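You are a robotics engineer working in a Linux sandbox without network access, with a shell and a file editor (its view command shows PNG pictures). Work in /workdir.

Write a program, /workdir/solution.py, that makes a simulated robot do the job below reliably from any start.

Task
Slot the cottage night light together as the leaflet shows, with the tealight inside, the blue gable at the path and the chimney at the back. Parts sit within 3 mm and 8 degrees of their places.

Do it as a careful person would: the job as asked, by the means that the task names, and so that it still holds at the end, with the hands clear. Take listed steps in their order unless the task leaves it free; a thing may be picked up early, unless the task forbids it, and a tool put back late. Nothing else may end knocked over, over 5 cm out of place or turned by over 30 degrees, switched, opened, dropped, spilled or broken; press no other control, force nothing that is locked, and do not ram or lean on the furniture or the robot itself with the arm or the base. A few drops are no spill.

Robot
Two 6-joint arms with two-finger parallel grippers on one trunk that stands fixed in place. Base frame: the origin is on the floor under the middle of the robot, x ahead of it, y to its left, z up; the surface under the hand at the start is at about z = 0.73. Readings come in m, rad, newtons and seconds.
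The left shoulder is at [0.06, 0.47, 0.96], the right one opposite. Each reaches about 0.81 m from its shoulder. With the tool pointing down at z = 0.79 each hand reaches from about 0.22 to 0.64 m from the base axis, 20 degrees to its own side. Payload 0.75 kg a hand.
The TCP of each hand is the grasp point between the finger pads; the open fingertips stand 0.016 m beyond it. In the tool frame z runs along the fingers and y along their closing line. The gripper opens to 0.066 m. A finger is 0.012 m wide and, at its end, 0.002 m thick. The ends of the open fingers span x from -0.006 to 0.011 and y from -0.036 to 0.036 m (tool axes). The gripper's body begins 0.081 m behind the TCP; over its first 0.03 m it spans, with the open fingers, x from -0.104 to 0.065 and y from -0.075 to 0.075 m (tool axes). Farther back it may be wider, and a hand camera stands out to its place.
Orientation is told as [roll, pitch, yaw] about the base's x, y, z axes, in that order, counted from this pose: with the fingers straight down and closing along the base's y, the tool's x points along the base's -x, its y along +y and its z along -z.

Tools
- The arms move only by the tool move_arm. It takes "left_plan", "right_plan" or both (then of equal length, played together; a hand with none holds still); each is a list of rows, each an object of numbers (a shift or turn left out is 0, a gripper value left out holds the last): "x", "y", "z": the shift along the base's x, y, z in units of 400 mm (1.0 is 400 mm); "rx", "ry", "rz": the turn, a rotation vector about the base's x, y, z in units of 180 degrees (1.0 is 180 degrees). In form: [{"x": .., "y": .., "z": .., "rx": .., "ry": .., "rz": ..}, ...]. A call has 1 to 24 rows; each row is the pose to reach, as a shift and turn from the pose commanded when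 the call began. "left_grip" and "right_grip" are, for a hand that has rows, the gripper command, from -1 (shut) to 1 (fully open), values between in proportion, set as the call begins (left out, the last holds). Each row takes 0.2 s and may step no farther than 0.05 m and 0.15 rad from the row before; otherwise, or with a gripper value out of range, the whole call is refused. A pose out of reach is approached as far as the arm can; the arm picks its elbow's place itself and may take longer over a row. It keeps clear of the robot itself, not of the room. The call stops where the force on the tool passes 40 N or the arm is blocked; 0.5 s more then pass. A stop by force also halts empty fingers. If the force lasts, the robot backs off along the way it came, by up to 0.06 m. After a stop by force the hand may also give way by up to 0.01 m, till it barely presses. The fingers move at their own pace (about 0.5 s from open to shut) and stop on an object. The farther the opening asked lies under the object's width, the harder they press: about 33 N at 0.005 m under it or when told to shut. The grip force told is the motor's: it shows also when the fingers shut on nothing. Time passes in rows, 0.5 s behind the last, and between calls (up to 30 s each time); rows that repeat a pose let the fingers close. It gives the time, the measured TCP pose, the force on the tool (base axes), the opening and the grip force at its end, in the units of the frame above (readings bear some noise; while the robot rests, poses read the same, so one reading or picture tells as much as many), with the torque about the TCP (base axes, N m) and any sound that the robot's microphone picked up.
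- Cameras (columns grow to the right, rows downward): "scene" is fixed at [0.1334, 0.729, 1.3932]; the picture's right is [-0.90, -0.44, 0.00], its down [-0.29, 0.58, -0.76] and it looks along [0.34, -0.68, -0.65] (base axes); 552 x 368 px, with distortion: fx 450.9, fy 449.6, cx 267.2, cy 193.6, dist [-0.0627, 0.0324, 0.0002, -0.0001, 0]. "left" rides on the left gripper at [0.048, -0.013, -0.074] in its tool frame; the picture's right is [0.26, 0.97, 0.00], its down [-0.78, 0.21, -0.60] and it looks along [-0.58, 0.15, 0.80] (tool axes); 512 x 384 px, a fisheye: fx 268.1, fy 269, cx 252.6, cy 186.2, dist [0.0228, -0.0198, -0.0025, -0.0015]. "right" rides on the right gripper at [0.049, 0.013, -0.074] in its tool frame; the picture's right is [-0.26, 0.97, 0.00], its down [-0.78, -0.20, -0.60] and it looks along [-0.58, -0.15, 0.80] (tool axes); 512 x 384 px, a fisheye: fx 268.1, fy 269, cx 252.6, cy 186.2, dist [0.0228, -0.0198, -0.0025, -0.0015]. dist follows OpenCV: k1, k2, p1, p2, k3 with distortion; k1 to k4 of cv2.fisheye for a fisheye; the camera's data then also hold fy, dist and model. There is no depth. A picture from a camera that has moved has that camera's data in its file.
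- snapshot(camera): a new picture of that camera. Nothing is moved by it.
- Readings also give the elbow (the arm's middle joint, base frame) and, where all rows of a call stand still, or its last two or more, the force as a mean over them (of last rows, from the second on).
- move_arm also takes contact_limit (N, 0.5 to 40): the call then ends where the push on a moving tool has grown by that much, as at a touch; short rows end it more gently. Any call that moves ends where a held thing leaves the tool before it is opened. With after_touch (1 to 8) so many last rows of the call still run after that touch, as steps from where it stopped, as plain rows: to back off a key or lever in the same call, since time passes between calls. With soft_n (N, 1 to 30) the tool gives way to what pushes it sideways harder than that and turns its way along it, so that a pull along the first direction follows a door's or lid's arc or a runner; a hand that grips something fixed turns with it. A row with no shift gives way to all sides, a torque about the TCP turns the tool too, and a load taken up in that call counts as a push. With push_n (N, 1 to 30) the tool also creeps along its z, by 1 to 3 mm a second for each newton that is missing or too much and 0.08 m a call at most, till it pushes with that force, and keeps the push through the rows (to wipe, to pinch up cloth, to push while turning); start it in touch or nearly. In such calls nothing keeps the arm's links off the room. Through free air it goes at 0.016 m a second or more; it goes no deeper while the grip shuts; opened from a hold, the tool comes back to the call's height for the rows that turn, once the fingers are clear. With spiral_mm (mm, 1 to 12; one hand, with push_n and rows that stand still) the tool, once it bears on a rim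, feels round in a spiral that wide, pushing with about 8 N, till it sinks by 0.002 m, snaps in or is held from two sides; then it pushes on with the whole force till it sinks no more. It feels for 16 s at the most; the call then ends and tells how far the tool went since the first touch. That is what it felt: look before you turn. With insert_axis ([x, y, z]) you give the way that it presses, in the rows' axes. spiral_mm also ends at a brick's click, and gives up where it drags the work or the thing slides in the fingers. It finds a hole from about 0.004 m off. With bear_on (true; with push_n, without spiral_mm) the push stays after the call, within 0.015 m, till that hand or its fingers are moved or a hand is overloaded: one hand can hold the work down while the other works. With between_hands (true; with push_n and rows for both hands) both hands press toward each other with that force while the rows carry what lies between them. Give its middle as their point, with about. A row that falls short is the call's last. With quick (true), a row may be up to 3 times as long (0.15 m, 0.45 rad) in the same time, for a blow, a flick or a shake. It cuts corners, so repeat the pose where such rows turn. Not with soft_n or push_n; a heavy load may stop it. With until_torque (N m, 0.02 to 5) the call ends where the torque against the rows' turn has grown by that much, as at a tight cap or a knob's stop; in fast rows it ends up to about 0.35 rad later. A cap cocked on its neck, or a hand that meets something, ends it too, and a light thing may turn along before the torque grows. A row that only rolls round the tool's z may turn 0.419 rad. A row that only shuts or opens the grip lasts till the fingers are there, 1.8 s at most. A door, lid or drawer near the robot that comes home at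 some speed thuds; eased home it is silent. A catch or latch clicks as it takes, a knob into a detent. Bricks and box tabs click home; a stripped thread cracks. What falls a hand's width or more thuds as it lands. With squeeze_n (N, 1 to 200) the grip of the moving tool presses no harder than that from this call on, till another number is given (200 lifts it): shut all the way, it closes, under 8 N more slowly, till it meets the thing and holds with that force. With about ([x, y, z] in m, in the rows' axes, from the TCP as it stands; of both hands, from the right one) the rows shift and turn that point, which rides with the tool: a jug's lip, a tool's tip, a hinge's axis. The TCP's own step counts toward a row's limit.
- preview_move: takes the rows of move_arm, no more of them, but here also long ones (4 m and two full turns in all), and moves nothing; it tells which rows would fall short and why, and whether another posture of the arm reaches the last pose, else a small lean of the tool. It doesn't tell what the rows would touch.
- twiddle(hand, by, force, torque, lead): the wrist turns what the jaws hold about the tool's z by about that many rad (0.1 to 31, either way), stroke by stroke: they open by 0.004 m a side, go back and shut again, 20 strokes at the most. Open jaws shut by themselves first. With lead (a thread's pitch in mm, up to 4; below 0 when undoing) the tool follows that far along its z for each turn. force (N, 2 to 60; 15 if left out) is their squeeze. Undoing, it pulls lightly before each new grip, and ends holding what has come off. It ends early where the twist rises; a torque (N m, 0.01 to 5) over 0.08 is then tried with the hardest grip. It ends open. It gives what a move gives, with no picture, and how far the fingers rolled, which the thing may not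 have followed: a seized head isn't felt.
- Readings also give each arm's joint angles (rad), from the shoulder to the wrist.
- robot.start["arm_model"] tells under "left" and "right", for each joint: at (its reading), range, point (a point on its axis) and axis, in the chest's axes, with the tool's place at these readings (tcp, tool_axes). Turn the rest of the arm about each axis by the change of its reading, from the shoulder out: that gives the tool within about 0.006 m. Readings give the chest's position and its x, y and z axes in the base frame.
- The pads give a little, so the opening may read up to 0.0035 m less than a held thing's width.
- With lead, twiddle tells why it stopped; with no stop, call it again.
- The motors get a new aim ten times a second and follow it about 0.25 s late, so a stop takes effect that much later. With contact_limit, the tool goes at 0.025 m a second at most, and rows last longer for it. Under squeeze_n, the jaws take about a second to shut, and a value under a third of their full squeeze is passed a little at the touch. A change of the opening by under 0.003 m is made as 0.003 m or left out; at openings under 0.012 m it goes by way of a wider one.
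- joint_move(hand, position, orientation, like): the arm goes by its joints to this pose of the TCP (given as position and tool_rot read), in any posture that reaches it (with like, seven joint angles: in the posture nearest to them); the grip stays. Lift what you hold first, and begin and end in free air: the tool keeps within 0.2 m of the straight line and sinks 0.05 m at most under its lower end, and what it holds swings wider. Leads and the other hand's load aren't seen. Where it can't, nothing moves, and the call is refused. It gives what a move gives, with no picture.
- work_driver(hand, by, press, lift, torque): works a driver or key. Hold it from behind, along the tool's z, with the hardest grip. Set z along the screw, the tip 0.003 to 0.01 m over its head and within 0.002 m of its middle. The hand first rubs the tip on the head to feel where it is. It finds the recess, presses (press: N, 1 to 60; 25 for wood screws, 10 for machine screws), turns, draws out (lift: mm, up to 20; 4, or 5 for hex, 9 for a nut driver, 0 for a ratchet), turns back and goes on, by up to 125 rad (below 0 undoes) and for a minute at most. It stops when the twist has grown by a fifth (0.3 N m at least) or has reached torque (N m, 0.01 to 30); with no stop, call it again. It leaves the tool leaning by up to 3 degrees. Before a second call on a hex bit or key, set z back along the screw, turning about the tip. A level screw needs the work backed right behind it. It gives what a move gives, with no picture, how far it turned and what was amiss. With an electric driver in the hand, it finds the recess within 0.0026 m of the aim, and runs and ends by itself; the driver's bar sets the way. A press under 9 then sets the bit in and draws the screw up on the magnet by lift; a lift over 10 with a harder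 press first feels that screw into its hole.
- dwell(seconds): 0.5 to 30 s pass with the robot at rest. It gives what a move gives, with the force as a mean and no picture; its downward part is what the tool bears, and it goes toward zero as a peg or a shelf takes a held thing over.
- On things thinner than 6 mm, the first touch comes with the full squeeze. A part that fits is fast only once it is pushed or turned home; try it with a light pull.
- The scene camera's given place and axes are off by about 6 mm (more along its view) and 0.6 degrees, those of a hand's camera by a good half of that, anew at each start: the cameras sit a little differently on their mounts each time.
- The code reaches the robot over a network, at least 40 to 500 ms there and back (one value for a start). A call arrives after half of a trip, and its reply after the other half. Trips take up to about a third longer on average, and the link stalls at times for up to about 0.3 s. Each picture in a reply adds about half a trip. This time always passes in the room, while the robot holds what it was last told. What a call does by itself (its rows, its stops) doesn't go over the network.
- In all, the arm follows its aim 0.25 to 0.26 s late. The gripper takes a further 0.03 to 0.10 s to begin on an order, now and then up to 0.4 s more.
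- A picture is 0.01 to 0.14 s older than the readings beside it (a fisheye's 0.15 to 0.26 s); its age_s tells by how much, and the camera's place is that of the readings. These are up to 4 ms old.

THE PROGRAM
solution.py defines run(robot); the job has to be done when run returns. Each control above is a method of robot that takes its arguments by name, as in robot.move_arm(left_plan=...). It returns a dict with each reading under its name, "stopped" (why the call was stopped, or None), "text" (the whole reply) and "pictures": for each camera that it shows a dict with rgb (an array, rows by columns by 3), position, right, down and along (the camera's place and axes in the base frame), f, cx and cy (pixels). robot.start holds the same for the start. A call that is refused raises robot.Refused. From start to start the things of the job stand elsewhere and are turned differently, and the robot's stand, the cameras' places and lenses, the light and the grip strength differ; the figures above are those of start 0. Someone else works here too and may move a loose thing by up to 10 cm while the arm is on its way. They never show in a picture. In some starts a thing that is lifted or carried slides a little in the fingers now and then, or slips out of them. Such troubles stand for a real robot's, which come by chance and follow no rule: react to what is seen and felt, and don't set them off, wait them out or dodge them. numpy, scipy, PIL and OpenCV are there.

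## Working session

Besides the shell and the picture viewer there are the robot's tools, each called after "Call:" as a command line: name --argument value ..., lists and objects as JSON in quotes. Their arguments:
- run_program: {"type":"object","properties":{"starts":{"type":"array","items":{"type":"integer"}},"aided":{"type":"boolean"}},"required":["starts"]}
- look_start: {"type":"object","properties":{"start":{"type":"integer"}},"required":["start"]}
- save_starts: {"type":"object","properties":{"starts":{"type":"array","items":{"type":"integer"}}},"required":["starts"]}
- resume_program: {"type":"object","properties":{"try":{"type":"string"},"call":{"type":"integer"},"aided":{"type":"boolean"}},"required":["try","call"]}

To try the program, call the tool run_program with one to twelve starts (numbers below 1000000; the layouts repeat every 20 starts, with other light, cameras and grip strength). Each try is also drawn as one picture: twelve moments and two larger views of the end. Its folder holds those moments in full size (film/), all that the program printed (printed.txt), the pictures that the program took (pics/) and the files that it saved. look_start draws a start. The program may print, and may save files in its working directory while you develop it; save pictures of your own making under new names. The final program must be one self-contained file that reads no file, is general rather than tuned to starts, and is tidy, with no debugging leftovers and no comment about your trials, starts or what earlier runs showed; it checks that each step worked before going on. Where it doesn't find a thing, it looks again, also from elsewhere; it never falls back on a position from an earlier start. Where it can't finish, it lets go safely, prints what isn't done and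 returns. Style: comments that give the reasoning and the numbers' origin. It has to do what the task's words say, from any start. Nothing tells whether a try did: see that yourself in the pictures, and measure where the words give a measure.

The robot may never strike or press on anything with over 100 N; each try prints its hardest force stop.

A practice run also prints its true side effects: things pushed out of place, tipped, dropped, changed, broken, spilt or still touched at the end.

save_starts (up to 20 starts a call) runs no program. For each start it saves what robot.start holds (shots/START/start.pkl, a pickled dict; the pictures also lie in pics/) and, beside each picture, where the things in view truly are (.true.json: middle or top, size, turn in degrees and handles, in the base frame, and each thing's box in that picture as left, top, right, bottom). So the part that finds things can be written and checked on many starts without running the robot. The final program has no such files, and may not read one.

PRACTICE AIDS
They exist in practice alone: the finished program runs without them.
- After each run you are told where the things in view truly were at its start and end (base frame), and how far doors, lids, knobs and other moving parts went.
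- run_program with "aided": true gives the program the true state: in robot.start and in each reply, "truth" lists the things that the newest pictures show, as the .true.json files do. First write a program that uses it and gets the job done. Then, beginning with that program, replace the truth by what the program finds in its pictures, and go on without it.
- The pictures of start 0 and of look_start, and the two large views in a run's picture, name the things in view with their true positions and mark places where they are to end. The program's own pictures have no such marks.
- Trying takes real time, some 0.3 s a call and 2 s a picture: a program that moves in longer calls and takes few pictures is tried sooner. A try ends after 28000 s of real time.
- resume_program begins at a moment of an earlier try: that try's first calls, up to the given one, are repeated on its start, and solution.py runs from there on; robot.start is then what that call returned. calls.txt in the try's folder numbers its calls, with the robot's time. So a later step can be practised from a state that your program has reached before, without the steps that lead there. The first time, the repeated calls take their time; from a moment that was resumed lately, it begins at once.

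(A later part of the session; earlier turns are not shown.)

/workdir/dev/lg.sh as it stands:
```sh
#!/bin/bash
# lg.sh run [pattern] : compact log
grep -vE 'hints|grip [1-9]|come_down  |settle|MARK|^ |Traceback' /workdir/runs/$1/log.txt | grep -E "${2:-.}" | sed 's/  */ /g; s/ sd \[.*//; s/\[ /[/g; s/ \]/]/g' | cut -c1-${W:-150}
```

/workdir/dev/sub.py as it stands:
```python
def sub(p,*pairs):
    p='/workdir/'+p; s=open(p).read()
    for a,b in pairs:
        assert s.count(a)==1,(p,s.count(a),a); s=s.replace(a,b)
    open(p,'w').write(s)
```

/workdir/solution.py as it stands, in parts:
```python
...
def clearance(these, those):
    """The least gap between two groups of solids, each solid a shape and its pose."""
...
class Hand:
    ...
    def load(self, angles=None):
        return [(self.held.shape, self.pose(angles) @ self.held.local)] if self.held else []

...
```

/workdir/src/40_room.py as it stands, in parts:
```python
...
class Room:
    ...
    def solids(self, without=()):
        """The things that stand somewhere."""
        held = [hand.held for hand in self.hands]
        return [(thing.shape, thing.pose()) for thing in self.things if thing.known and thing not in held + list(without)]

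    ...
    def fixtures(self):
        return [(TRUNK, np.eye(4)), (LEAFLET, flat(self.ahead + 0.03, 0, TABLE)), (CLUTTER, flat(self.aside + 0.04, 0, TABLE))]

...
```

```bash
cd /workdir/dev; export OMP_NUM_THREADS=1 OPENBLAS_NUM_THREADS=1; python d5.py 032_start66 032_start67 032_start68 2>&1 | head -60; cd ..; W=160 dev/lg.sh 032_start66 | head -60
```

```text
66 196 blue gable z 913. OK  ([0.424, 0.184, 0.743], 21, 80) 
66 341 window gable z 848. OK  ([0.401, 0.188, 0.743], -166, 78) 
66 513 side wall z 882. OK  ([0.527, 0.341, 0.744], -93, 90) 
66 709 side wall z 821. BAD ([0.467, 0.171, 0.746], -95, 90) CRASH Traceback (most 
66 872 tabbed tree  z 903. BAD ([0.323, 0.166, 0.739], -14, 99) isn't where it was; CRASH Traceback (most 
66 966 tabbed tree  z 803. BAD ([0.442, 0.458, 0.732], 114, 90) isn't where it was
66 1197 fence z 821. BAD ([0.389, 0.216, 0.761], 71, 179) couldn't find
66 1436 fence z 887. BAD ([0.389, 0.216, 0.761], 71, 180) no way to pass  to the
67 264 blue gable z 916. OK  ([0.38, 0.181, 0.732], -164, 90) the fingers met someth
67 419 window gable z 846. BAD ([0.433, 0.285, 0.763], 41, 86) couldn't find
67 648 tabbed tree  z 864. BAD ([0.387, 0.425, 0.744], 37, 90) isn't where it was; CRASH Traceback (most 
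67 771 tabbed tree  z 807. BAD ([0.271, -0.046, 0.74], 105, 97) no way to take hold of
67 942 fence z 829. OK  [] 
68 294 blue gable z 919. BAD [] couldn't find
68 509 window gable z 874. BAD ([0.419, 0.133, 0.747], -29, 87) CRASH Traceback (most ; couldn't find
68 752 tabbed tree  z 804. OK  ([0.397, 0.143, 0.732], -68, 90) 
68 910 pointed tree z 889. OK  ([0.459, -0.084, 0.732], -52, 90) 
68 1183 fence z 854. BAD ([0.395, 0.178, 0.756], 58, 161) the right arm was stop; couldn't find
68 1398 fence z 849. BAD ([0.395, 0.178, 0.756], 58, 161) couldn't find
[3] fit001 ok chi 6.7
[6] fit002 ok chi 8.0
[7] > search ['base']
[9] > examine base [478.15 15.26 738.58]
[12] fit003 ok base 0.99(472) chi 11.9
[12] < examine True 2.7s
[12] < search 5.6s
[17] fit004 ok base 0.99(518) chi 3.7
[22] fit005 ok base 0.99(431) chi 4.6
[26] fit006 ok base 0.99(468) chi 1.4
[29] fit007 ok base 0.97(494) chi 6.8
[32] fit008 ok base 0.98(543) chi 1.3
[32] > search ['left rack']
[34] > examine left rack [463.52 307.3 735.91]
[36] fit009 ok left r 0.92(166) blue g 0.81(161) window 0.90(130) side w 0.93(93) side w 0.90(55) tabbed 0.71(42) tabbed 0.80(28) fence 0.91(84) fence 0.00(0) c
[36] < examine True 4.9s
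[36] < search 12.3s
[40] fit010 ok base 0.98(457) chi 3.7
[43] fit011 ok base 0.98(430) chi 2.1
[46] fit012 ok base 0.98(485) chi 2.6
[50] fit013 ok base 0.98(493) chi 2.8
[52] fit014 ok base 0.98(465) chi 3.9
[52] > search ['right rack']
[54] > examine right rack [468.84 -290.5 736.85]
[56] fit015 ok right 0.81(197) pointe 0.47(18) pointe 0.49(17) chi 1.1
[56] < examine True 2.7s
[56] < search 5.7s
[57] > search ['tealight', 'roof', 'chimney pot', 'snowman']
[59] > examine tealight [356.42 -150.99 756.68]
[61] fit016 ok tealig 0.94(88) chi 7.5
[63] fit017 ok tealig 0.93(73) chi 2.8
[63] < examine True 1.8s
[63] > examine roof [501.34 -192.7 778.]
[65] fit018 ok roof 0.88(219) chi 0.7
[67] fit019 ok roof 0.88(181) chi 5.4
[67] < examine True 1.1s
[67] > examine snowman [376.83 -467.15 755.35]
[69] fit020 ok snowma 0.77(79) chi 0.3
[71] fit021 ok snowma 0.77(77) chi 0.5
[71] < examine True 1.1s
[81] > examine chimney pot [620.42 -59.64 743.45]
[83] fit022 ok chimne 0.89(41) chi 0.2
[85] fit023 ok chimne 0.80(42) chi 0.4
[85] < examine True 1.4s
[85] < search 24.1s
[86] > drag_base 27
[86] > come_down right base lean 4
[89] fit024 ok base 0.98(423) chi 3.6
[105] grip 0.0 -> 12.5 moved [-0. 0.2 -0.1]
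[114] > still_there base
[119] fit025 ok base 0.99(461) chi 4.6
[119] < still_there True 0.9s
[119] < drag_base 1.8s
[120] > drag_base 5
[120] > come_down left base lean 0
[123] fit026 ok base 0.98(414) chi 2.7
[137] grip 0.0 -> 38.2 moved [-0. -0.2 -0.1]
[144] > still_there base
[147] fit027 ok base 0.98(565) chi 2.2
[147] < still_there True 0.8s
```

```bash
cd /workdir; ls runs | tail -5; for r in 032_start66 032_start67 032_start68; do echo == $r; grep -A14 CRASH runs/$r/printed.txt | cut -c1-200 | head -48; done
```

```text
031_start64
031_start65
032_start66
032_start67
032_start68
== 032_start66
== 032_start67
== 032_start68
```

```bash
cd /workdir; W=170 dev/lg.sh 032_start66 'tealig|DROP|SKIP|FAILED|SEATED|CRASH' | head -50; cat dev/x8.py; cat dev/x5.py
```

```text
[57] > search ['tealight', 'roof', 'chimney pot', 'snowman']
[59] > examine tealight [356.42 -150.99 756.68]
[61] fit016 ok tealig 0.94(88) chi 7.5
[63] fit017 ok tealig 0.93(73) chi 2.8
[148] > come_down right tealight lean 3
[151] fit028 ok tealig 0.90(89) chi 3.3
[159] > slot_in right tealight
[159] > slot_in right tealight
[159] > slot_in right tealight
[159] > slot_in right tealight
[159] > slot_in right tealight
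[159] SKIP too many tries failed for the tealight
[162] fit029 ok tealig 0.87(86) chi 1.0
[162] SLIDE tealight [-1. -0. 0.9] [0.1 1.2 0.]
[196] DROP blue gable [455. 138. 913.]
[200] FAILED blue gable the held thing left the tool
[324] SEATED blue gable off [4. -1.3 0.9] yaw 0.3 tilt 0.3/0 | base off [3.2 -1.5 0.8] yaw 0.4 tilt 0.1/0 misfit 0.10
[341] DROP window gable [422. 129. 848.]
[345] FAILED window gable the held thing left the tool
[496] SEATED window gable off [1.9 -1.5 1.] yaw 0.5 tilt 0.7/1 | base off [2.3 -2. 0.9] yaw 0.4 tilt 0.1/0 misfit 0.20
[513] DROP side wall [497. 342. 882.]
[517] FAILED side wall the held thing left the tool
[688] SEATED side wall off [3.7 -1.3 0.3] yaw -179.4 tilt 0.2/0 | base off [2.8 -1.3 0.6] yaw 0.5 tilt 0.1/0 misfit 0.29
[709] DROP side wall [444. 151. 821.]
[713] FAILED side wall the held thing left the tool
[782] SKIP too many tries failed for the side wall
[872] DROP tabbed tree half [316. 124. 903.]
[876] FAILED tabbed tree half the held thing left the tool
[924] FAILED tabbed tree half the tabbed tree half isn't where it was
[925] SKIP too many tries failed for the tabbed tree half
[966] DROP tabbed tree half [439. 112. 803.]
[970] FAILED tabbed tree half the held thing left the tool
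[1049] FAILED tabbed tree half the tabbed tree half isn't where it was
[1055] FAILED tabbed tree half the tabbed tree half isn't where it was
[1062] FAILED tabbed tree half the tabbed tree half isn't where it was
[1069] FAILED tabbed tree half the tabbed tree half isn't where it was
[1069] SKIP too many tries failed for the tabbed tree half
[1112] FAILED snowman the base doesn't show where it should
[1165] SEATED snowman off [3.2 -1.3 0.4] yaw -131.9 tilt 0.4/0 | base off [3.9 -1.3 0.8] yaw 0.1 tilt 0.1/0 misfit 0.11
[1197] DROP fence [420. 297. 821.]
[1201] FAILED fence the held thing left the tool
[1256] FAILED fence couldn't find the fence
[1307] FAILED fence couldn't find the fence
[1361] FAILED fence couldn't find the fence
[1415] FAILED fence couldn't find the fence
[1415] SKIP too many tries failed for the fence
[1436] DROP fence [367. 238. 887.]
[1440] FAILED fence the held thing left the tool
[1492] FAILED fence no way to pass the fence to the other hand
[1492] FAILED fence no way to pass the fence to the other hand
# drop test: DROPS = {start key or None: [(part index, where), ...]}; where: 'lift', 'mid', 'hover'
def drop(room,hand):
    r=hand.robot; row=[dict(x=0.)]*3
    log('DROP',hand.held.name,(hand.held.middle()*1e3).round(0))
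    r.move_arm(**{hand.name+'_plan':row,hand.name+'_grip':float(np.clip(2*(hand.opening+.012)/FULLY_OPEN-1,-1,1))}); r.dwell(seconds=1.5)
    hand.call('move_arm',**{hand.name+'_plan':row*2,hand.name+'_grip':-1.}); hand.take_over()
    raise Trouble('the held thing left the tool')
_slot3=slot_in
def slot_in(room,hand):
    part=hand.held; k=part if part in DROPS else room.parts.index(part)
    if k in DROPS:
        share=DROPS.pop(k); goal=hand.angles_for(aim(room,part,part.entry+CARRIED)@inv(part.local))
        if share>=1: room.travel(hand,goal)
        elif share>0:
            room.make_way(hand,[goal]); path=[hand.angles]
            for stop in room.route(hand,goal): path+=list(joint_line(path[-1],stop,.02))
            hand.follow(path[1:max(2,int(share*len(path)))])
        drop(room,hand)
    _slot3(room,hand)
if DROPS=='all':
    _build=build; _next3=next_step
    def print(*a): log('PRINT',*a)
    def build(room):
        global DROPS
        rnd=np.random.default_rng(int(room.left.robot.start['pictures']['left']['rgb'].sum())); DROPS={p:rnd.uniform(.15,.85) for p in room.parts if p.home}
        for _ in range(14):
            try: return _build(room)
            except Hopeless as e:
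                bad=[next((p for p in room.parts if not p.seated),None)]; log('SKIP',e)
                if bad[0] is None: return
                bad+=[p for p in room.parts if not p.seated and set(p.mates)&set(bad)]; bad+=[p for p in room.parts if not p.seated and set(p.mates)&set(bad)]
                leave(room); room.inspected=True
                room.parts[:]=[p for p in room.parts if p not in bad]; room.things[:]=[p for p in room.things if p not in bad or p.known]
                for p in room.things:
                    if not p.known: log('SKIP lost',p.name); return
    PATIENCE=4
_whole=run
def run(robot):
    if not FROM: return _whole(robot)
    room=resume(robot,*FROM)
    try: build(room); print('done')
    except Hopeless as e: print(e)
    leave(room)
```

```bash
cd /workdir; cat dev/lg.sh; ls runs/032_start66 | head; cat dev/d5.py | head -30; grep -n "CRASH" -r runs/032_start66 --include=*.txt -l
```

```text
#!/bin/bash
# lg.sh run [pattern] : compact log
grep -vE 'hints|grip [1-9]|come_down  |settle|MARK|^ |Traceback' /workdir/runs/$1/log.txt | grep -E "${2:-.}" | sed 's/  */ /g; s/ sd \[.*//; s/\[ /[/g; s/ \]/]/g' | cut -c1-${W:-150}
calls.txt
f001.jpg
f002.jpg
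f003.jpg
f004.jpg
f005.jpg
f006.jpg
f007.jpg
f008.jpg
f009.jpg
# d5.py RUN... : each drop, where it came to lie, and the outcome
from dv import *
import re
for run in sys.argv[1:]:
    R=pickle.load(open(f'/workdir/runs/{run}/rec.pkl','rb')); L=open(f'/workdir/runs/{run}/log.txt').read().split('\n')
    ev=[(int(l[1:l.index(']')]),l[l.index(']')+2:]) for l in L if re.match(r'\[\d+\] (DROP|SEATED|SKIP|FAILED)',l)]
    def truth(k):
        tr=R['calls'][k-1][2]; tr=(tr.get('truth') or []) if isinstance(tr,dict) else []; return tr['things'] if isinstance(tr,dict) else tr
    for i,(k,t) in enumerate(ev):
        if not t.startswith('DROP'): continue
        name=t[5:t.index('[')].strip(); end=next((j for j in range(i+1,len(ev)) if ev[j][1][:4] in('SEAT','SKIP')),len(ev)-1)
        why={re.sub(r'(the )?'+name,'',x[7:]).strip()[:22] for _,x in ev[i+2:end]}
        seen=[x for kk in range(k+4,min(k+60,ev[end][0])) for x in truth(kk) if x['name']==TN.get(name,name) and (x.get('tilt',0)>8 or name in('tealight','roof','snowman','chimney pot'))]
        z=t[t.index('['):].strip('[] ').split()[-1]
        print(run[-2:],k,name[:12],'z',z,'OK ' if ev[end][1][:4]=='SEAT' else 'BAD',seen and (seen[0]['centre'],int(seen[0]['yaw']),seen[0].get('tilt')),'; '.join(why))
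runs/032_start66/log.txt
```

```bash
cd /workdir; for r in 032_start66 032_start67 032_start68; do echo == $r; grep -c CRASH runs/$r/log.txt; grep -A22 CRASH runs/$r/log.txt | grep -E 'File|Error' | cut -c1-170 | awk '!s[$0]++' | head -14; done; grep -l CRASH runs/031*/log.txt
```

```text
== 032_start66
12
  File "solution.py", line 2605, in next_step
  File "solution.py", line 2397, in next_step
  File "solution.py", line 2371, in deliver
  File "solution.py", line 2654, in slot_in
  File "solution.py", line 2618, in slot_in
  File "solution.py", line 2529, in g
  File "solution.py", line 2192, in slot_in
  File "solution.py", line 1334, in travel
  File "solution.py", line 2365, in deliver
  File "solution.py", line 2117, in hand_over
  File "solution.py", line 1320, in route
  File "solution.py", line 1295, in free
  File "solution.py", line 2119, in hand_over
  File "solution.py", line 2061, in take
== 032_start67
1
  File "solution.py", line 2605, in next_step
  File "solution.py", line 2397, in next_step
  File "solution.py", line 2365, in deliver
  File "solution.py", line 2529, in g
  File "solution.py", line 2117, in hand_over
  File "solution.py", line 1334, in travel
  File "solution.py", line 1320, in route
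  File "solution.py", line 1295, in free
== 032_start68
6
  File "solution.py", line 2605, in next_step
  File "solution.py", line 2397, in next_step
  File "solution.py", line 2365, in deliver
  File "solution.py", line 2529, in g
  File "solution.py", line 2119, in hand_over
  File "solution.py", line 2061, in take
  File "solution.py", line 2022, in come_down
  File "solution.py", line 2357, in put_away
  File "solution.py", line 2122, in hand_over
  File "solution.py", line 1359, in go_home
  File "solution.py", line 1334, in travel
```

```bash
cd /workdir; grep -m1 -A26 CRASH runs/032_start66/log.txt | cut -c1-170; sed -n 1,140p src/40_room.py
```

```text
[159] FAILED CRASH Traceback (most recent call last):
  File "solution.py", line 2605, in next_step
    try: _next(room,part)
         ~~~~~^^^^^^^^^^^
  File "solution.py", line 2397, in next_step
    (deliver if holder.held is part and not astray else put_away)(room, holder)
    ~~~~~~~~~~~~~~~~~~~~~~~~~~~~~~~~~~~~~~~~~~~~~~~~~~~~~~~~~~~~~^^^^^^^^^^^^^^
  File "solution.py", line 2371, in deliver
    slot_in(room, hand)
    ~~~~~~~^^^^^^^^^^^^
  File "solution.py", line 2654, in slot_in
    _slot3(room,hand)
    ~~~~~~^^^^^^^^^^^
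  File "solution.py", line 2618, in slot_in
    FIRST[0]=(hand,hand.held,hand.held.local); _slot_in(room,hand)
                                               ~~~~~~~~^^^^^^^^^^^
  File "solution.py", line 2529, in g
    try: r=f(*a,**k)
           ~^^^^^^^^
  File "solution.py", line 2192, in slot_in
    room.travel(hand, hand.angles_for(aim(room, part, part.entry + CARRIED) @ inv(part.local)))
    ~~~~~~~~~~~^^^^^^^^^^^^^^^^^^^^^^^^^^^^^^^^^^^^^^^^^^^^^^^^^^^^^^^^^^^^^^^^^^^^^^^^^^^^^^^^
  File "solution.py", line 1334, in travel
    stops = None if blocked else self.route(hand, goal)
                                 ~~~~~~~~~~^^^^^^^^^^^^
  File "solution.py", line 1320, in route
    if free(parent[-1], stop):


# ---------------------------------------------------------------------------------------------
# The room: what is in the way, how to get past it, and where to look from
# ---------------------------------------------------------------------------------------------

TABLE = 0.73
ARM_GAP = 0.03  # the robot keeps its arms apart by their readings, which are off by a centimetre or more
TRUNK = solid(((-50, 180), (-600, 600), (760, 840)), ((-25, 145), (385, 555), (840, 930)), ((-25, 145), (-555, -385), (840, 930)))
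# From their foot: the leaflet on its stand, which leans back by 30 degrees, and other work beside it.
LEAFLET = Shape().block(box((0, 300), (-250, 300), (0,)) + box((170, 300), (-250, 300), (300,))).done()
CLUTTER = solid(((0, 200), (-800, -300), (0, 110)))


class Room:
    def __init__(self, robot):
        self.belief = Belief()
        self.random = np.random.default_rng(0)
        self.table = Frame(self.belief, None, flat(z=TABLE), spread(0, 0, 3, 0.1, 0.1, 0))
        self.hands = self.left, self.right = [Hand(robot, self.belief, name) for name in ("left", "right")]
        self.left.partner, self.right.partner = self.right, self.left
        self.base, self.racks, self.parts = make_kit(self.belief)
        self.trunk = Body(self.belief, "trunk", TRUNK)
        self.trunk.known = True
        self.things = [self.base] + self.racks + self.parts
        self.ahead, self.aside = 0.53, 0.6  # so far the table is known to be free of fixtures
        self.margin = 0.045  # until the cameras have shown the arms' errors, which reach some centimetres
        self.surveyed, self.inspected = False, True
        self.setbacks = 0  # failed steps on the way to the present part; the more, the more are other ways tried

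    def solids(self, without=()):
        """The things that stand somewhere."""
        held = [hand.held for hand in self.hands]
        return [(thing.shape, thing.pose()) for thing in self.things if thing.known and thing not in held + list(without)]

    def make_space(self, thing):
        """The leaflet and the other work stand behind whatever is found in front of them."""
        x, y, _ = carry(thing.pose(), thing.shape.corners).T
        self.ahead = x[np.abs(y) < 0.25].max(initial=self.ahead)
        self.aside = x[y < -0.25].max(initial=self.aside)

    def fixtures(self):
        return [(TRUNK, np.eye(4)), (LEAFLET, flat(self.ahead + 0.03, 0, TABLE)), (CLUTTER, flat(self.aside + 0.04, 0, TABLE))]

    @staticmethod
    def gap(moving, obstacles):
        lowest = min(carry(T, shape.corners)[:, 2].min() for shape, T in moving)
        return min(lowest - TABLE, clearance(moving, obstacles))

    def route(self, hand, goal):
        """Stops in joint space that lead to the goal past all things and the other arm, or None."""
        ends, things, other = [hand.angles, goal], self.solids() + self.fixtures(), hand.partner.solids() + hand.partner.load()

        def gap(angles):
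            moving = hand.solids(angles) + hand.load(angles)
            return min(self.gap(moving, things), clearance(moving, other) - max(0, ARM_GAP - self.margin))
        tight = [(hand.pose(angles), gap(angles)) for angles in ends]

        def free(a, b):
            path = joint_line(a, b, 0.015)
            within = allowed(path, -0.04)
            if not within[np.argmax(within):].all():  # an arm that stands beyond its limits may come back
                return False
            for angles in self.random.permutation(path):
                # Where an end of the way is tight, the gap has to widen with the distance from it.
                needed = min(there - 0.002 + 0.2 * apart(T, hand.pose(angles))[0] for T, there in tight)
                if gap(angles) < min(self.margin, needed):
                    return False
            return True

        def raised(angles, height):
            """Higher up, and drawn toward the shoulder as far as the arm's reach needs it."""
            T = hand.pose(angles)
            inward = unit((hand.origin - T)[:3, 3] * (1, 1, 0))
            tries = hand.angles_for(np.array([shifted(T, height * UP + pull * inward) for pull in np.arange(0, 0.1, 0.01)]))
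            return tries[np.argmax(allowed(tries))]

        if free(*ends):
            return [goal]
        for height in (0.03, 0.06, 0.1, 0.15):
            top = max(T[2, 3] for T, _ in tight) + height
            for stops in ([raised(angles, height) for angles in ends],
                          [raised(angles, top - T[2, 3]) for angles, (T, _) in zip(ends, tight)]):
                if free(*stops) and free(ends[0], stops[0]) and free(stops[1], goal):
                    return stops + [goal]
        # Otherwise two trees of random stops grow from the ends until they meet.
        trees = [[[angles]] for angles in ends]
        for turn in range(160):
            mine, other = trees[turn % 2], trees[1 - turn % 2]
            parent = mine[self.random.integers(len(mine))]
            stop = raised(parent[-1], self.random.uniform(0, 0.08)) + self.random.normal(size=6) * (0.1, 0.08, 0.1, 0.15, 0.15, 0.3)
            if free(parent[-1], stop):
                mine.append(parent + [stop])
                for branch in other[::-1][:3]:
                    if free(stop, branch[-1]):
                        first, second = (branch, mine[-1]) if turn % 2 else (mine[-1], branch)
                        return first[1:] + second[::-1]
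        return None

    def travel(self, hand, goal, may_ask=True):
        """Takes the hand to these joint angles; the other arm makes way if it has to.

        An empty hand opens there, so that its fingers hide little from its camera.
        """
        blocked = may_ask and clearance(hand.arrived(goal), hand.partner.solids() + hand.partner.load()) < 0.012
        stops = None if blocked else self.route(hand, goal)
        if stops is None:
            if not may_ask:
                raise Trouble(f"no free way for the {hand.name} arm")
            self.go_home(hand.partner, may_ask=False)
            return self.travel(hand, goal, may_ask=False)
        path = [hand.angles]
        for stop in stops:
            # The arm trails its command and would cut a corner, unless it waits there for a row.
            path += list(joint_line(path[-1], stop, 0.04)) + [stop]
        before = path[-3] if len(path) > 3 else hand.angles
        hand.follow(path[1:], rest=0)
        if hand.learn(before) > 0.01:
            hand.take_over()
        if apart(hand.pose(), hand.pose(goal))[0] > 0.02:
            raise Trouble(f"the {hand.name} arm fell short of its goal")
        if not hand.held and hand.opening < FULLY_OPEN - 0.004:
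            hand.grip(FULLY_OPEN)

    def make_way(self, hand, path):
        """Sends the other arm home if it is near any of these joint angles."""
        if min(clearance(hand.solids(angles), hand.partner.solids()) for angles in path) < NEAR:
            self.go_home(hand.partner, may_ask=False)

    def go_home(self, hand, may_ask=True):
        self.travel(hand, hand.angles_for(tool_pose(0.33, 0.36 * hand.side, 0.98)), may_ask)

    def viewpoint(self, hand, points, distances, dislike, targets=(), others=None, roam=False):
        """Joint angles from which the hand's camera sees most of the points.

        dislike rates lines of sight. The targets don't count as hiding the points. others are further
        solids to look past and to keep off; without them the other arm is taken to make way.
        With roam, a pose unlike the present one is preferred to a near one.
        """
        count, random = 5000, self.random
```

```bash
cd /workdir; cat runs/032_start6[678]/log.txt | grep -E '^[A-Za-z]*Error' | sort | uniq -c; cd dev; python - <<'E'
from sub import sub
sub('src/40_room.py',
("""        ends, things, other = [hand.angles, goal], self.solids() + self.fixtures(), hand.partner.solids() + hand.partner.load()
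""","""        ends, things = [hand.angles, goal], self.solids() + self.fixtures()
        other_arm = hand.partner.solids() + hand.partner.load()
"""),
("clearance(moving, other) - max","clearance(moving, other_arm) - max"))
E
cd ..; grep -n "other_arm" src/40_room.py; cat dev/smoke.py; python -m pyflakes solution.py 2>&1 | head; python -m pylint --version
```

```text
     19 ValueError: not enough values to unpack (expected 2, got 1)
53:        other_arm = hand.partner.solids() + hand.partner.load()
57:            return min(self.gap(moving, things), clearance(moving, other_arm) - max(0, ARM_GAP - self.margin))
"""runs solution.py for some calls against recorded replies of the same kind (catches plain bugs only)"""
import pickle,runpy,os,cv2,sys
R=pickle.load(open('/workdir/runs/024_start28/rec.pkl','rb')); os.makedirs('/tmp/smoke',exist_ok=True); os.chdir('/tmp/smoke')
class Robot:
    start=R['start']; n=0
    class Refused(Exception): pass
    def __getattr__(s,name):
        def call(**kw):
            s.n+=1
            if s.n>12: raise SystemExit('smoke ok')
            o=dict(next(c[2] for c in R['calls'] if c[0]==name and c[1].get('camera')==kw.get('camera')))
            if o.get('pictures'): o['pictures']={k:{**v,'rgb':cv2.imdecode(v['rgb'],1)} for k,v in o['pictures'].items()}
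            return o
        return call
runpy.run_path('/workdir/solution.py')['run'](Robot())
python3.13: No module named pyflakes
python3.13: No module named pylint
```

```bash
cd /workdir; cat src/70_job.py
```

```text
# ---------------------------------------------------------------------------------------------
# The job
# ---------------------------------------------------------------------------------------------

PATIENCE = 10  # so many steps may fail for one part
# A sum that fails on an odd picture counts as a failed step too, so that no part is left hanging in the air.
FAULTS = (Trouble, ArithmeticError, LookupError, RuntimeError, ValueError, cv2.error)


def wake_up(room):
    """The fingers, seen before two backgrounds, show how each camera sits on its mount.

    All later steps rest on this, so the best of many fits is taken.
    """
    for hand in room.hands:
        hand.take_over()
        hand.follow(hand.line(shifted(hand.pose(), (0, 0.06 * hand.side, 0))))
        pictures = [hand.develop(hand.robot.start["pictures"][hand.name]["rgb"]), hand.snapshot()]
        max((Fit(pictures, hand.fingers, seed) for seed in range(16)), key=Fit.merit).accept()


def survey(room):
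    """Finds everything, and learns the errors of the arms and their cameras on the way."""
    room.go_home(room.right)
    search(room, [room.base], (0.46, 0.04))
    for hand, rack in zip(room.hands, room.racks):
        # The base's slots make it the best mark; each view has the wrist at other angles.
        for turn in range(5):
            bearing = rot(turn * 72 * DEG * UP) @ X
            points = outline([room.base])
            angles = room.viewpoint(hand, points, (0.2, 0.28), from_above((75, 45)[turn % 2], bearing), roam=True)
            if angles is not None:
                room.travel(hand, angles)
                room.see([hand.snapshot()], [room.base] + hand.fingers)
        search(room, [rack], (0.42, 0.32 * hand.side))
        room.go_home(hand)
    search(room, [part for part in room.parts if not part.racked], LOOKOUTS[0])
    room.margin, room.surveyed = 0.014, True


def find_again(room, thing):
    """Looks for a thing that didn't show in its place; a panel in a rack may have gone with the rack."""
    thing.known = still_there(room, thing)
    if not thing.known:
        if thing.racked and not still_there(room, thing.home[0]):
            thing = thing.home[0]
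        thing.racked = thing.seated = False
        search(room, [thing], thing.middle(), fallen=True)


def inspect(room):
    """Looks the work over from all round. What is missing or askew has to be done again."""
    parts = [part for part in room.parts[1:] if part.seated]  # the tealight is out of sight, in its recess
    verdicts = []
    for part in parts:
        part.loosen(KNOCKED)
    room.base.loosen(NUDGED)
    for turn in range(4 if parts else 0):
        hand, bearing = room.hands[turn % 2], rot((45 + 90 * (turn // 2)) * DEG * UP) @ X
        picture = room.view(hand, outline(parts), (0.2, 0.28), from_above(35, bearing), parts)
        verdicts.append(room.see([picture], [room.base] + parts))
    shown = [part for part in parts if any(verdict.get(part) for verdict in verdicts)]
    for part in parts:
        if part not in shown and any(part in verdict for verdict in verdicts) and not any(part in other.mates for other in shown):
            find_again(room, part)
    room.inspected = True
    askew = next((part for part in parts if part.seated and misfit(room, part) > 0.7 + 0.05 * part.failures), None)
    if askew:
        # A part that others are slotted onto is set straight by the last of them; the pot is too loose for that.
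        part = [part for part in parts if part is askew or askew in part.mates and not part.round][-1]
        print(f"the {askew.name} sits askew")
        part.seated = False
        askew.failures += 1
        if askew.failures > PATIENCE:
            raise Hopeless(f"the {askew.name} stays askew")


def park(room, part, way):
    """Takes a part to a free spot, from which it can go on to its seat; tells whether that could be done."""
    goals, dislike = parking_spots(room, part, way)
    plan = choose(room, part, goals, dislike)
    if plan:
        hand, grasp, k = plan
        pick(room, hand, part, grasp)
        set_down(room, hand, goals[k])
    return bool(plan)


def fetch(room, part):
    """Picks the part up to slot it in. Failing that it is moved to a better spot, or picked up in any way."""
    plan = choose(room, part, seats(room, part))
    if not plan and not part.home and not engaged(room, part) and park(room, part, room.base.pose()[None]):
        return
    plan = plan or choose(room, part)
    if not plan:
        raise Trouble(f"no way to take hold of the {part.name}")
    pick(room, plan[0], part, plan[1])


def put_away(room, hand):
    """Puts the held part back into its rack or, if it has none or is held in a makeshift way, onto a free spot."""
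    part, grasp = hand.held, hand.hold(hand.held)
    if part.home and not grasp.makeshift:
        goals = part.home[0].pose() @ part.home[1] @ part.twins
    else:
        down = part.downs[np.argmax(part.downs @ grasp.tool[:3, 2])]
        spots = free_spots(room, part, down, base_way(room), SPINS)
        goals, _ = roomiest(room, part, spots, strain(hand, spots @ grasp.tool), 24)
    k = best_goal(room, hand, part, grasp, goals)
    if k is None:
        return hand_over(room, hand)
    set_down(room, hand, goals[k])


def deliver(room, hand):
    """Slots the held part in. If it is held badly for that, it is passed on or, if it has slid, put away to be taken anew."""
    part, goals = hand.held, seats(room, hand.held)
    if hand.grasp.makeshift:
        return hand_over(room, hand)
    k = best_goal(room, hand, part, hand.hold(part), goals)
    if k is None:
        return (hand_over if best_goal(room, hand, part, hand.grasp, goals) is None else put_away)(room, hand)
    if not engaged(room, part):
        part.seat = part.seat @ part.twins[k]
    slot_in(room, hand)


def bring_base(room):
    """One step toward having the base at its site."""
    way = base_way(room)
    for part in loose_parts(room):
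        if base_gap(way, part).min() < 0.02:
            if not park(room, part, way):
                raise Trouble(f"the {part.name} is in the way of the base")
            return
    drag_base(room, way)


def next_step(room, part):
    """Does what is needed next to get this part into its place; part is None when all are in."""
    if not room.surveyed:
        return survey(room)
    holder = next((hand for hand in room.hands if hand.held), None)
    lost = [thing for thing in room.things if not thing.known]
    distance, angle = apart(room.base.pose(), building_site(room))
    begun = any(other.seated for other in room.parts)  # then the base is only brought back if it has gone far
    astray = distance > (0.025 if begun else 0.012) or angle > (12 if begun else 5) * DEG
    if lost:
        find_again(room, lost[0])
    elif holder:
        (deliver if holder.held is part and not astray else put_away)(room, holder)
    elif not room.inspected:
        inspect(room)
    elif astray:
        bring_base(room)
    else:
        fetch(room, part)


def recover(room):
    """After a step went wrong: notes what has been dropped, and draws the hands up out of whatever they are in."""
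    for hand in room.hands:
        part = hand.held
        if part and not (holds(hand) and part.parent is hand.tool):
            hand.held = None
            if part.parent is hand.tool:
                part.attach(room.table, inv(room.table.pose()) @ laid_down(room, part, part.pose()), np.zeros(6))
                part.known = False
        if not hand.held and hand.grasp and hand.opening < hand.grasp.opening:
            unclasp(hand)  # fingers that were halted as they shut may still lift a light part
        for height in np.arange(0, 0.1, 0.01):
            angles = hand.angles_for(shifted(hand.pose(), height * UP))
            if room.gap(hand.solids(angles) + hand.load(angles), room.solids()) > 0.008:
                break
        if height:
            withdraw(hand, height)


def build(room):
    troubled = False
    for _ in range(12 * len(room.parts)):
        part = next((part for part in room.parts if not part.seated), None)
        if part is None and room.inspected:
            return
        culprit = part or room.base
        room.setbacks = culprit.failures
        try:
            if troubled:
                recover(room)
            troubled = False
            next_step(room, part)
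            if part and all(other.seated for other in room.parts):
                room.inspected = False
        except FAULTS as trouble:
            print(trouble)
            troubled, room.inspected = True, False
            culprit.failures += 1
            if culprit.failures > PATIENCE:
                raise Hopeless(f"too many tries failed for the {culprit.name}") from None
    raise Hopeless("the steps lead nowhere")


def lower(room, hand):
    """The last resort: takes the held part straight down until it touches something, and lets go of it there."""
    part = hand.held
    hand.settle(shifted(hand.pose(), (TABLE - carry(part.pose(), part.shape.corners)[:, 2].min()) * UP), PINCH, 2)
    part.attach(room.table, inv(room.table.pose()) @ part.pose(), np.zeros(6))
    let_go(hand, part)


def leave(room):
    """Lets go safely of what is still held, and takes the hands away from the work."""
    for release in (put_away, put_away, put_away, lower, lower):
        try:
            recover(room)
            for hand in room.hands:
                if hand.held:
                    release(room, hand)
            if not any(hand.held for hand in room.hands):
                for hand in room.hands:
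                    room.go_home(hand)
                return
        except FAULTS as trouble:
            print(trouble)


def run(robot):
    room = Room(robot)
    try:
        wake_up(room)
        build(room)
        print("The night light is put together.")
    except (Hopeless, *FAULTS) as reason:
        print(f"Not done, as {reason}. Not in place:", ", ".join(part.name for part in room.parts if not part.seated))
    leave(room)
```

```bash
cd /workdir; cat src/65_work.py
```

```text
# ---------------------------------------------------------------------------------------------
# Taking hold of things, passing them on, and moving the base
# ---------------------------------------------------------------------------------------------

GRIPPED = spread(1.5, 0.15, 1.5, 0.3, 2, 0.3)  # in the tool's axes: the fingers centre and square what they hold
SLID = spread(4, 0.1, 4, 0.2, 6, 0.2)  # how far it may slide between them while it is carried


def look(room, hands, wanted):
    """Corrects the belief by a picture from each of these hands; tells which of the wanted things showed."""
    for hand in hands:
        hand.relax()
    return room.see([hand.snapshot() for hand in hands], wanted + [finger for hand in hands for finger in hand.fingers])


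def withdraw(hand, length, way=UP):
    """Straight up or out, and slowly over the first 0.012 m, where slots and fingers are still engaged."""
    start = hand.pose()
    lengths = np.unique(np.minimum(np.r_[0.003, 0.006, 0.009, np.arange(0.012, length + 0.01, 0.01)], length))
    path = hand.angles_for(np.array([shifted(start, far * way) for far in lengths]))
    path = path[np.logical_and.accumulate(allowed(path, -0.06))]
    if len(path):
        hand.follow(path)


def come_down(room, hand, thing, grasp):
    """Brings the fingers to the grasp, after a look from just before it whether the thing is still there."""
    offered = hand.partner.held is thing
    obstacles = room.solids() + room.fixtures() + (hand.partner.solids() + hand.partner.load() if offered else [])
    way, length = way_out(thing, thing.pose(), grasp, offered)
    hovers = hand.angles_for(np.array([shifted(thing.pose() @ grasp.tool, far * way) for far in np.arange(length, 0.16, 0.005)]))
    hover = next((angles for angles in hovers if allowed(angles) and room.gap(hand.arrived(angles), obstacles) > 0.008), None)
    if hover is None:
        raise Trouble(f"no room to open the fingers above the {thing.name}")
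    room.travel(hand, hover, may_ask=not offered)
    if not look(room, room.hands if offered else [hand], [thing]).get(thing):
        thing.known = offered
        raise Trouble(f"the {thing.name} isn't where it was")
    tool = thing.pose() @ grasp.tool
    way, length = way_out(thing, thing.pose(), grasp, offered)
    hand.grip(grasp.opening)
    hand.follow(hand.line(shifted(tool, (length - 0.005) * way)))
    hand.settle(shifted(tool, (length - 0.01) * way), PINCH, 0.6)
    if length > 0.024:
        hand.follow(hand.line(shifted(tool, 0.005 * way), 0.008))
    hand.settle(tool, PINCH, 0.8)
    if grasp.makeshift and not offered:  # a panel that lies flat needs the fingertips right on the ground
        hand.settle(shifted(tool, -0.003 * way), PINCH, 0.8, force=2.5)
    if (hand.pose() - tool)[:3, 3] @ way > (0.001 if grasp.makeshift and not offered else 0.003):
        withdraw(hand, length, way)
        raise Trouble(f"the fingers met something on their way to the {thing.name}")


def holds(hand):
    """The pads give a little: plywood of 0.004 m reads as 0.0026 m or more."""
    return hand.opening > 0.7 * hand.grasp.width - 0.001


def unclasp(hand):
    """Opens no wider than is known to be free, but by the 0.003 m that the grip needs to move at all."""
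    hand.grip(max(hand.grasp.opening, hand.opening + 0.003))


def let_go(hand, thing, axial=False):
    way, length = way_out(thing, thing.pose(), hand.hold(thing), axial)
    hand.relax()
    unclasp(hand)
    hand.held = None
    withdraw(hand, length, way)


def take(room, hand, thing, grasp):
    """Comes down on a thing and grips it; from then on it rides with the tool."""
    come_down(room, hand, thing, grasp)
    hand.relax()
    hand.grasp = grasp
    hand.grip(0, squeeze_n=thing.squeeze)
    found = hand.opening
    if not holds(hand) or found > grasp.width + 0.002:
        let_go(hand, thing, hand.partner.held is thing)
        thing.loosen(NUDGED)
        raise Trouble(f"the fingers closed to {found / MM:.0f} mm on the {thing.name}")
    off = as_six(inv(hand.pose()) @ thing.pose() @ grasp.tool)
    thing.attach(hand.tool, nudge(off * (1, 0, 1, 0, 1, 0)) @ inv(grasp.tool), np.zeros(6))
    thing.loosen(GRIPPED, hand.pose())


def engaged(room, part):
    """Whether the part is past the last gate of its seat."""
    place = (inv(room.base.pose() @ part.seat) @ part.pose())[:3, 3]
    return norm(place[:2]) < 0.008 and place[2] < part.gates[-1] - 0.003


def pick(room, hand, part, grasp):
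    take(room, hand, part, grasp)
    hand.held = part
    if part.racked:
        part.racked = False
        part.home[0].loosen(NUDGED)
    if not engaged(room, part):  # one that only sits askew is set straight where it is
        withdraw(hand, 0.03)


def check_hold(room, hand):
    """Looks how far the held part has slid in the fingers."""
    part = hand.held
    part.loosen(SLID, hand.pose())
    if not look(room, [hand], [part]).get(part, True):
        raise Trouble(f"the {part.name} doesn't show in the fingers")


def set_down(room, hand, goal):
    part = hand.held
    room.travel(hand, hand.angles_for(shifted(goal, 0.03 * UP) @ inv(part.local)))
    check_hold(room, hand)
    for height, force in ((0.012, 4), (0.004, 4), (-0.006, 2.5), (-0.006, 5)):
        hand.settle(shifted(goal, height * UP) @ inv(part.local), carry(part.local, part.shape.middle), 1, force)
        if (part.pose() - goal)[2, 3] < 0.002 and height < 0:
            break
    if (part.pose() - goal)[2, 3] > 0.004:
        raise Trouble(f"the {part.name} met something on its way down")
    stand(room, part, shifted(goal, (part.pose() - goal)[:3, 3] * (1, 1, 0)), 2, 3)
    let_go(hand, part)


def hand_over(room, giver):
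    """The other hand takes the held part, in a way that brings it nearer to being slotted in."""
    part, taker = giver.held, giver.partner
    grasp, T = passing(room, giver)
    room.travel(giver, giver.angles_for(T @ inv(part.local)))
    part.loosen(SLID, giver.pose())
    take(room, taker, part, grasp)
    taker.held = part
    let_go(giver, part, axial=True)
    room.go_home(giver, may_ask=False)


def drag_base(room, way):
    """Slides the base along its way, as far as one hold allows."""
    base = room.base
    hand, grasp, count = base_hold(room, way)
    room.make_way(hand, hand.angles_for(way[:count] @ grasp.tool))
    take(room, hand, base, grasp)
    path = hand.angles_for(way[:count] @ inv(base.local))
    try:
        hand.follow([angles for a, b in zip([hand.angles, *path], path) for angles in ((a + b) / 2, b)], rest=2)
        for _ in range(3):
            # The arm is soft and stays behind by what the base's friction takes, so it is led on by that.
            if apart(base.pose(), way[count - 1])[0] > 0.002:
                hand.send([hand.command + 0.9 * (path[-1] - hand.angles)] * 2)
    finally:
        stand(room, base, flat(*base.pose()[:2, 3], TABLE + BASE_HEIGHT, yaw_of(base.pose())))
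        base.loosen(spread(0, 0, 0, 0, 0, 4), hand.pose())  # it turns between the fingertips
        let_go(hand, base)
        base.known = still_there(room, base)


# ---------------------------------------------------------------------------------------------
# Slotting a part in
# ---------------------------------------------------------------------------------------------

# The lead-ins of tabs and slots forgive about 1.4 mm. Where that isn't enough, these offsets are tried in turn.
PECKS = [(0, 0), (0, 0), (0.7, 0.7), (-0.7, -0.7), (0.7, -0.7), (-0.7, 0.7), (0, 1.5), (0, -1.5)]


def aim(room, part, height):
    """Where the part has to be at this height above its seat. Its mates lean a little in their slots;
    it goes with them on the way in, and draws them straight at the end."""
    T = shifted(room.base.pose() @ part.seat, height * UP)
    offs = [carry(mate.pose() @ inv(room.base.pose() @ mate.seat), T[:3, 3]) - T[:3, 3] for mate in part.mates]
    return shifted(T, np.mean(offs, axis=0) * (1, 1, 0)) if offs and height > 0 else T


def foot(part):
    """The middle of the part's lowest edge, in its own frame."""
    return part.shape.corners[:, 2].min() * UP * (part.name != "roof")


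def misfit(room, part):
    """How far the part is from its place, as a share of the 3 mm and 8 degrees that are allowed."""
    T = inv(room.base.pose() @ part.seat) @ part.pose()
    angle = tilt_of(T) if part.round else norm(rot_vector(T[:3, :3]))
    return max(norm(carry(T, part.shape.middle) - part.shape.middle) / 0.003, angle / (8 * DEG))


def post_watcher(room, hand, part):
    """Sets the other hand's camera where it sees the part go in; tells which hands can look."""
    tools = [aim(room, part, height) @ inv(part.local) for height in (0, part.entry + CARRIED)]
    others = [solid for T in tools for solid in hand.solids(hand.angles_for(T))]
    points = part.shape.points[::len(part.shape.points) // 40 + 1]
    points = np.vstack([carry(aim(room, part, height), points) for height in (0, part.entry)])
    bearing = aim(room, part, 0)[:3, :3] @ rot((35 + 50 * room.setbacks) * DEG * UP) @ X
    for distances in ((0.12, 0.2), (0.2, 0.32)):
        angles = room.viewpoint(hand.partner, points, distances, from_above(30, bearing, 0.5), [room.base], others)
        if angles is not None:
            room.travel(hand.partner, angles, may_ask=False)
            return room.hands
    return [hand]


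def slot_in(room, hand):
    base, part, planned = room.base, hand.held, hand.held.local
    gates = [] if engaged(room, part) else part.gates
    if len(gates):
        room.travel(hand, hand.angles_for(aim(room, part, part.entry + CARRIED) @ inv(part.local)))
    hands = post_watcher(room, hand, part)

    def height():
        return (carry(inv(base.pose()) @ part.pose(), foot(part)) - carry(part.seat, foot(part)))[2]

    def bring(level, aside=(0, 0), force=4):
        goal = aim(room, part, level) @ at(*aside)
        hand.settle(goal @ inv(part.local), carry(part.local, foot(part)), force=force)

    def watch(doubt):
        """A look, after allowing for what a touch may have shifted."""
        part.loosen(doubt, hand.pose())
        base.loosen(0.3 * NUDGED)
        for mate in part.mates:
            mate.loosen(0.5 * IN_SLOT)
        seen = look(room, hands, [part, base, *part.mates])
        for thing in (base, part):
            if not seen.get(thing):
                thing.known = thing is hand.held
                raise Trouble(f"the {thing.name} doesn't show where it should")
        distance, angle = apart(inv(planned), inv(part.local))
        if hand.held and (distance > 0.012 or angle > 12 * DEG):  # the hand would go where there may be no room
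            raise Trouble(f"the {part.name} has slid in the fingers")

    watch(SLID if len(gates) else GRIPPED)
    if not len(gates):
        bring(0)
    for gate in gates:
        for aside in PECKS:
            bring(gate + 0.005)
            watch(0.5 * GRIPPED)
            bring(gate + 0.002, aside)
            bring(gate - 0.005, aside)
            if height() < gate - 0.003:
                break
            withdraw(hand, gate + 0.012 - height())
        else:
            raise Trouble(f"the {part.name} doesn't go in")
    for force in (3.5, 6, 10):  # no harder than it takes: the harder the arm presses, the more it pushes aside
        bring(-0.002, force=force)
        watch(GRIPPED)
        if height() < 0.0013:
            break
    if height() > 0.0025:
        raise Trouble(f"the {part.name} sticks {height() / MM:.0f} mm above its place")
    if height() < 0.0013 and misfit(room, part) > 0.45:  # the roof has play along its ridge
        bring(0.0005)
    part.attach(base, part.seat, IN_SLOT)
    part.seated = True
    let_go(hand, part)
    watch(np.zeros(6))
    room.inspected &= misfit(room, part) < 0.7
```

```bash
cd /workdir; cat src/15_belief.py; grep -n "doubt\|observe\|saved\|restore" dev/hooks.py dev/dv.py src/*.py | grep -v "^src/15" | cut -c1-170
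```

```text
# ---------------------------------------------------------------------------------------------
# Belief: one Kalman filter holds the errors of both arms, of their cameras and of all things
# ---------------------------------------------------------------------------------------------

class Belief:
    def __init__(self):
        self.frames = []
        self.covariance = np.zeros((0, 0))

    def root(self):
        """A matrix that turns independent unit errors into errors of all the frames."""
        values, vectors = np.linalg.eigh(self.covariance)
        return vectors[:, values > 1e-11] * np.sqrt(values[values > 1e-11])

    def correct(self, change, covariance):
        for frame in self.frames:
            frame.absorb(change[frame.slot])
        self.covariance = covariance

    def observe(self, frame, seen, camera, doubt):
        """The camera, taken to be where it is believed, saw the frame at the pose seen."""
        slope = adjoint(inv(frame.pose())) @ (frame.twists() - camera.twists())
        gain = self.covariance @ slope.T @ np.linalg.inv(slope @ self.covariance @ slope.T + np.diag(doubt ** 2))
        self.correct(gain @ as_six(inv(frame.pose()) @ seen), self.covariance - gain @ slope @ self.covariance)

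    def saved(self):
        return self.covariance.copy(), [dict(vars(frame)) for frame in self.frames]

    def restore(self, saved):
        self.covariance = saved[0].copy()
        for frame, fields in zip(self.frames, saved[1]):
            vars(frame).update(fields)


class Frame:
    """A pose in its parent's frame, with six errors in the belief: a shift and a turn in its own axes."""

    def __init__(self, belief, parent=None, local=np.eye(4), doubt=np.zeros(6)):
        self.belief = belief
        self.slot = slice(len(belief.covariance), len(belief.covariance) + 6)
        belief.frames.append(self)
        belief.covariance = np.pad(belief.covariance, (0, 6))
        self.attach(parent, local, doubt)

    def attach(self, parent, local, doubt):
        self.parent, self.local = parent, local
        self.fade(0)
        self.loosen(doubt)

    def fade(self, kept):
        self.belief.covariance[self.slot] *= kept
        self.belief.covariance[:, self.slot] *= kept

    def loosen(self, doubt, axes=None):
        """Adds doubt, in the frame's own axes or in those of another pose in the room."""
        root = np.diag(doubt) if axes is None else adjoint(inv(self.pose()) @ axes) * doubt
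        self.belief.covariance[self.slot, self.slot] += root @ root.T

    def absorb(self, change):
        self.local = self.local @ nudge(change)

    def pose(self, change=None):
        local = self.local if change is None else self.local @ nudge(change[self.slot])
        return local if self.parent is None else self.parent.pose(change) @ local

    def twists(self, change=None):
        """How the frame moves in the room with each error of the belief."""
        twists = np.zeros((6, len(self.belief.covariance))) if self.parent is None else self.parent.twists(change)
        twists[:, self.slot] = adjoint(self.pose(change))
        return twists

    def doubt(self, other):
        """The standard deviations of this frame's pose against another's, in its own axes."""
        slope = adjoint(inv(self.pose())) @ (self.twists() - other.twists())
        return np.sqrt(np.diag(slope @ self.belief.covariance @ slope.T).clip(0))


class Body(Frame):
    """A frame with a shape. It hides and obstructs only while its place is known."""

    enough = 0.5  # of its edges have to be found in a picture; clutter alone gives up to about 0.35

    def __init__(self, belief, name, shape, parent=None):
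        super().__init__(belief, parent)
        self.name, self.shape, self.known = name, shape, parent is not None

    def middle(self):
        return carry(self.pose(), self.shape.middle)
dev/hooks.py:112:    if any(h.held is p for h in hands) or p.parent is room.base: log('  look',offs(p),'sd',(p.doubt(room.base)*[1e3,1e3,1e3,57,57,57]).round(1))
src/20_vision.py:142:    accept() is called. With a seed above 0 the search begins at a random place within the doubt.
src/20_vision.py:184:        ways = ways.T[variances > (0.35 / share) ** 2][-10:]  # the few ways in which the doubt shows
src/50_find.py:111:    """Puts the thing at a pose where it rests, with so many millimetres and degrees of doubt."""
src/50_find.py:113:    parent, doubt = room.table, spread(across, across, 0.6, 1, 1, around)
src/50_find.py:115:        doubt = spread(8, 8, 0.5, 0.4, 0.4, 3)
src/50_find.py:117:        doubt = spread(across, across, 2.5, 5, 5, around)
src/50_find.py:121:    thing.loosen(doubt, pose(thing.middle()))
src/65_work.py:217:    def watch(doubt):
src/65_work.py:219:        part.loosen(doubt, hand.pose())
```

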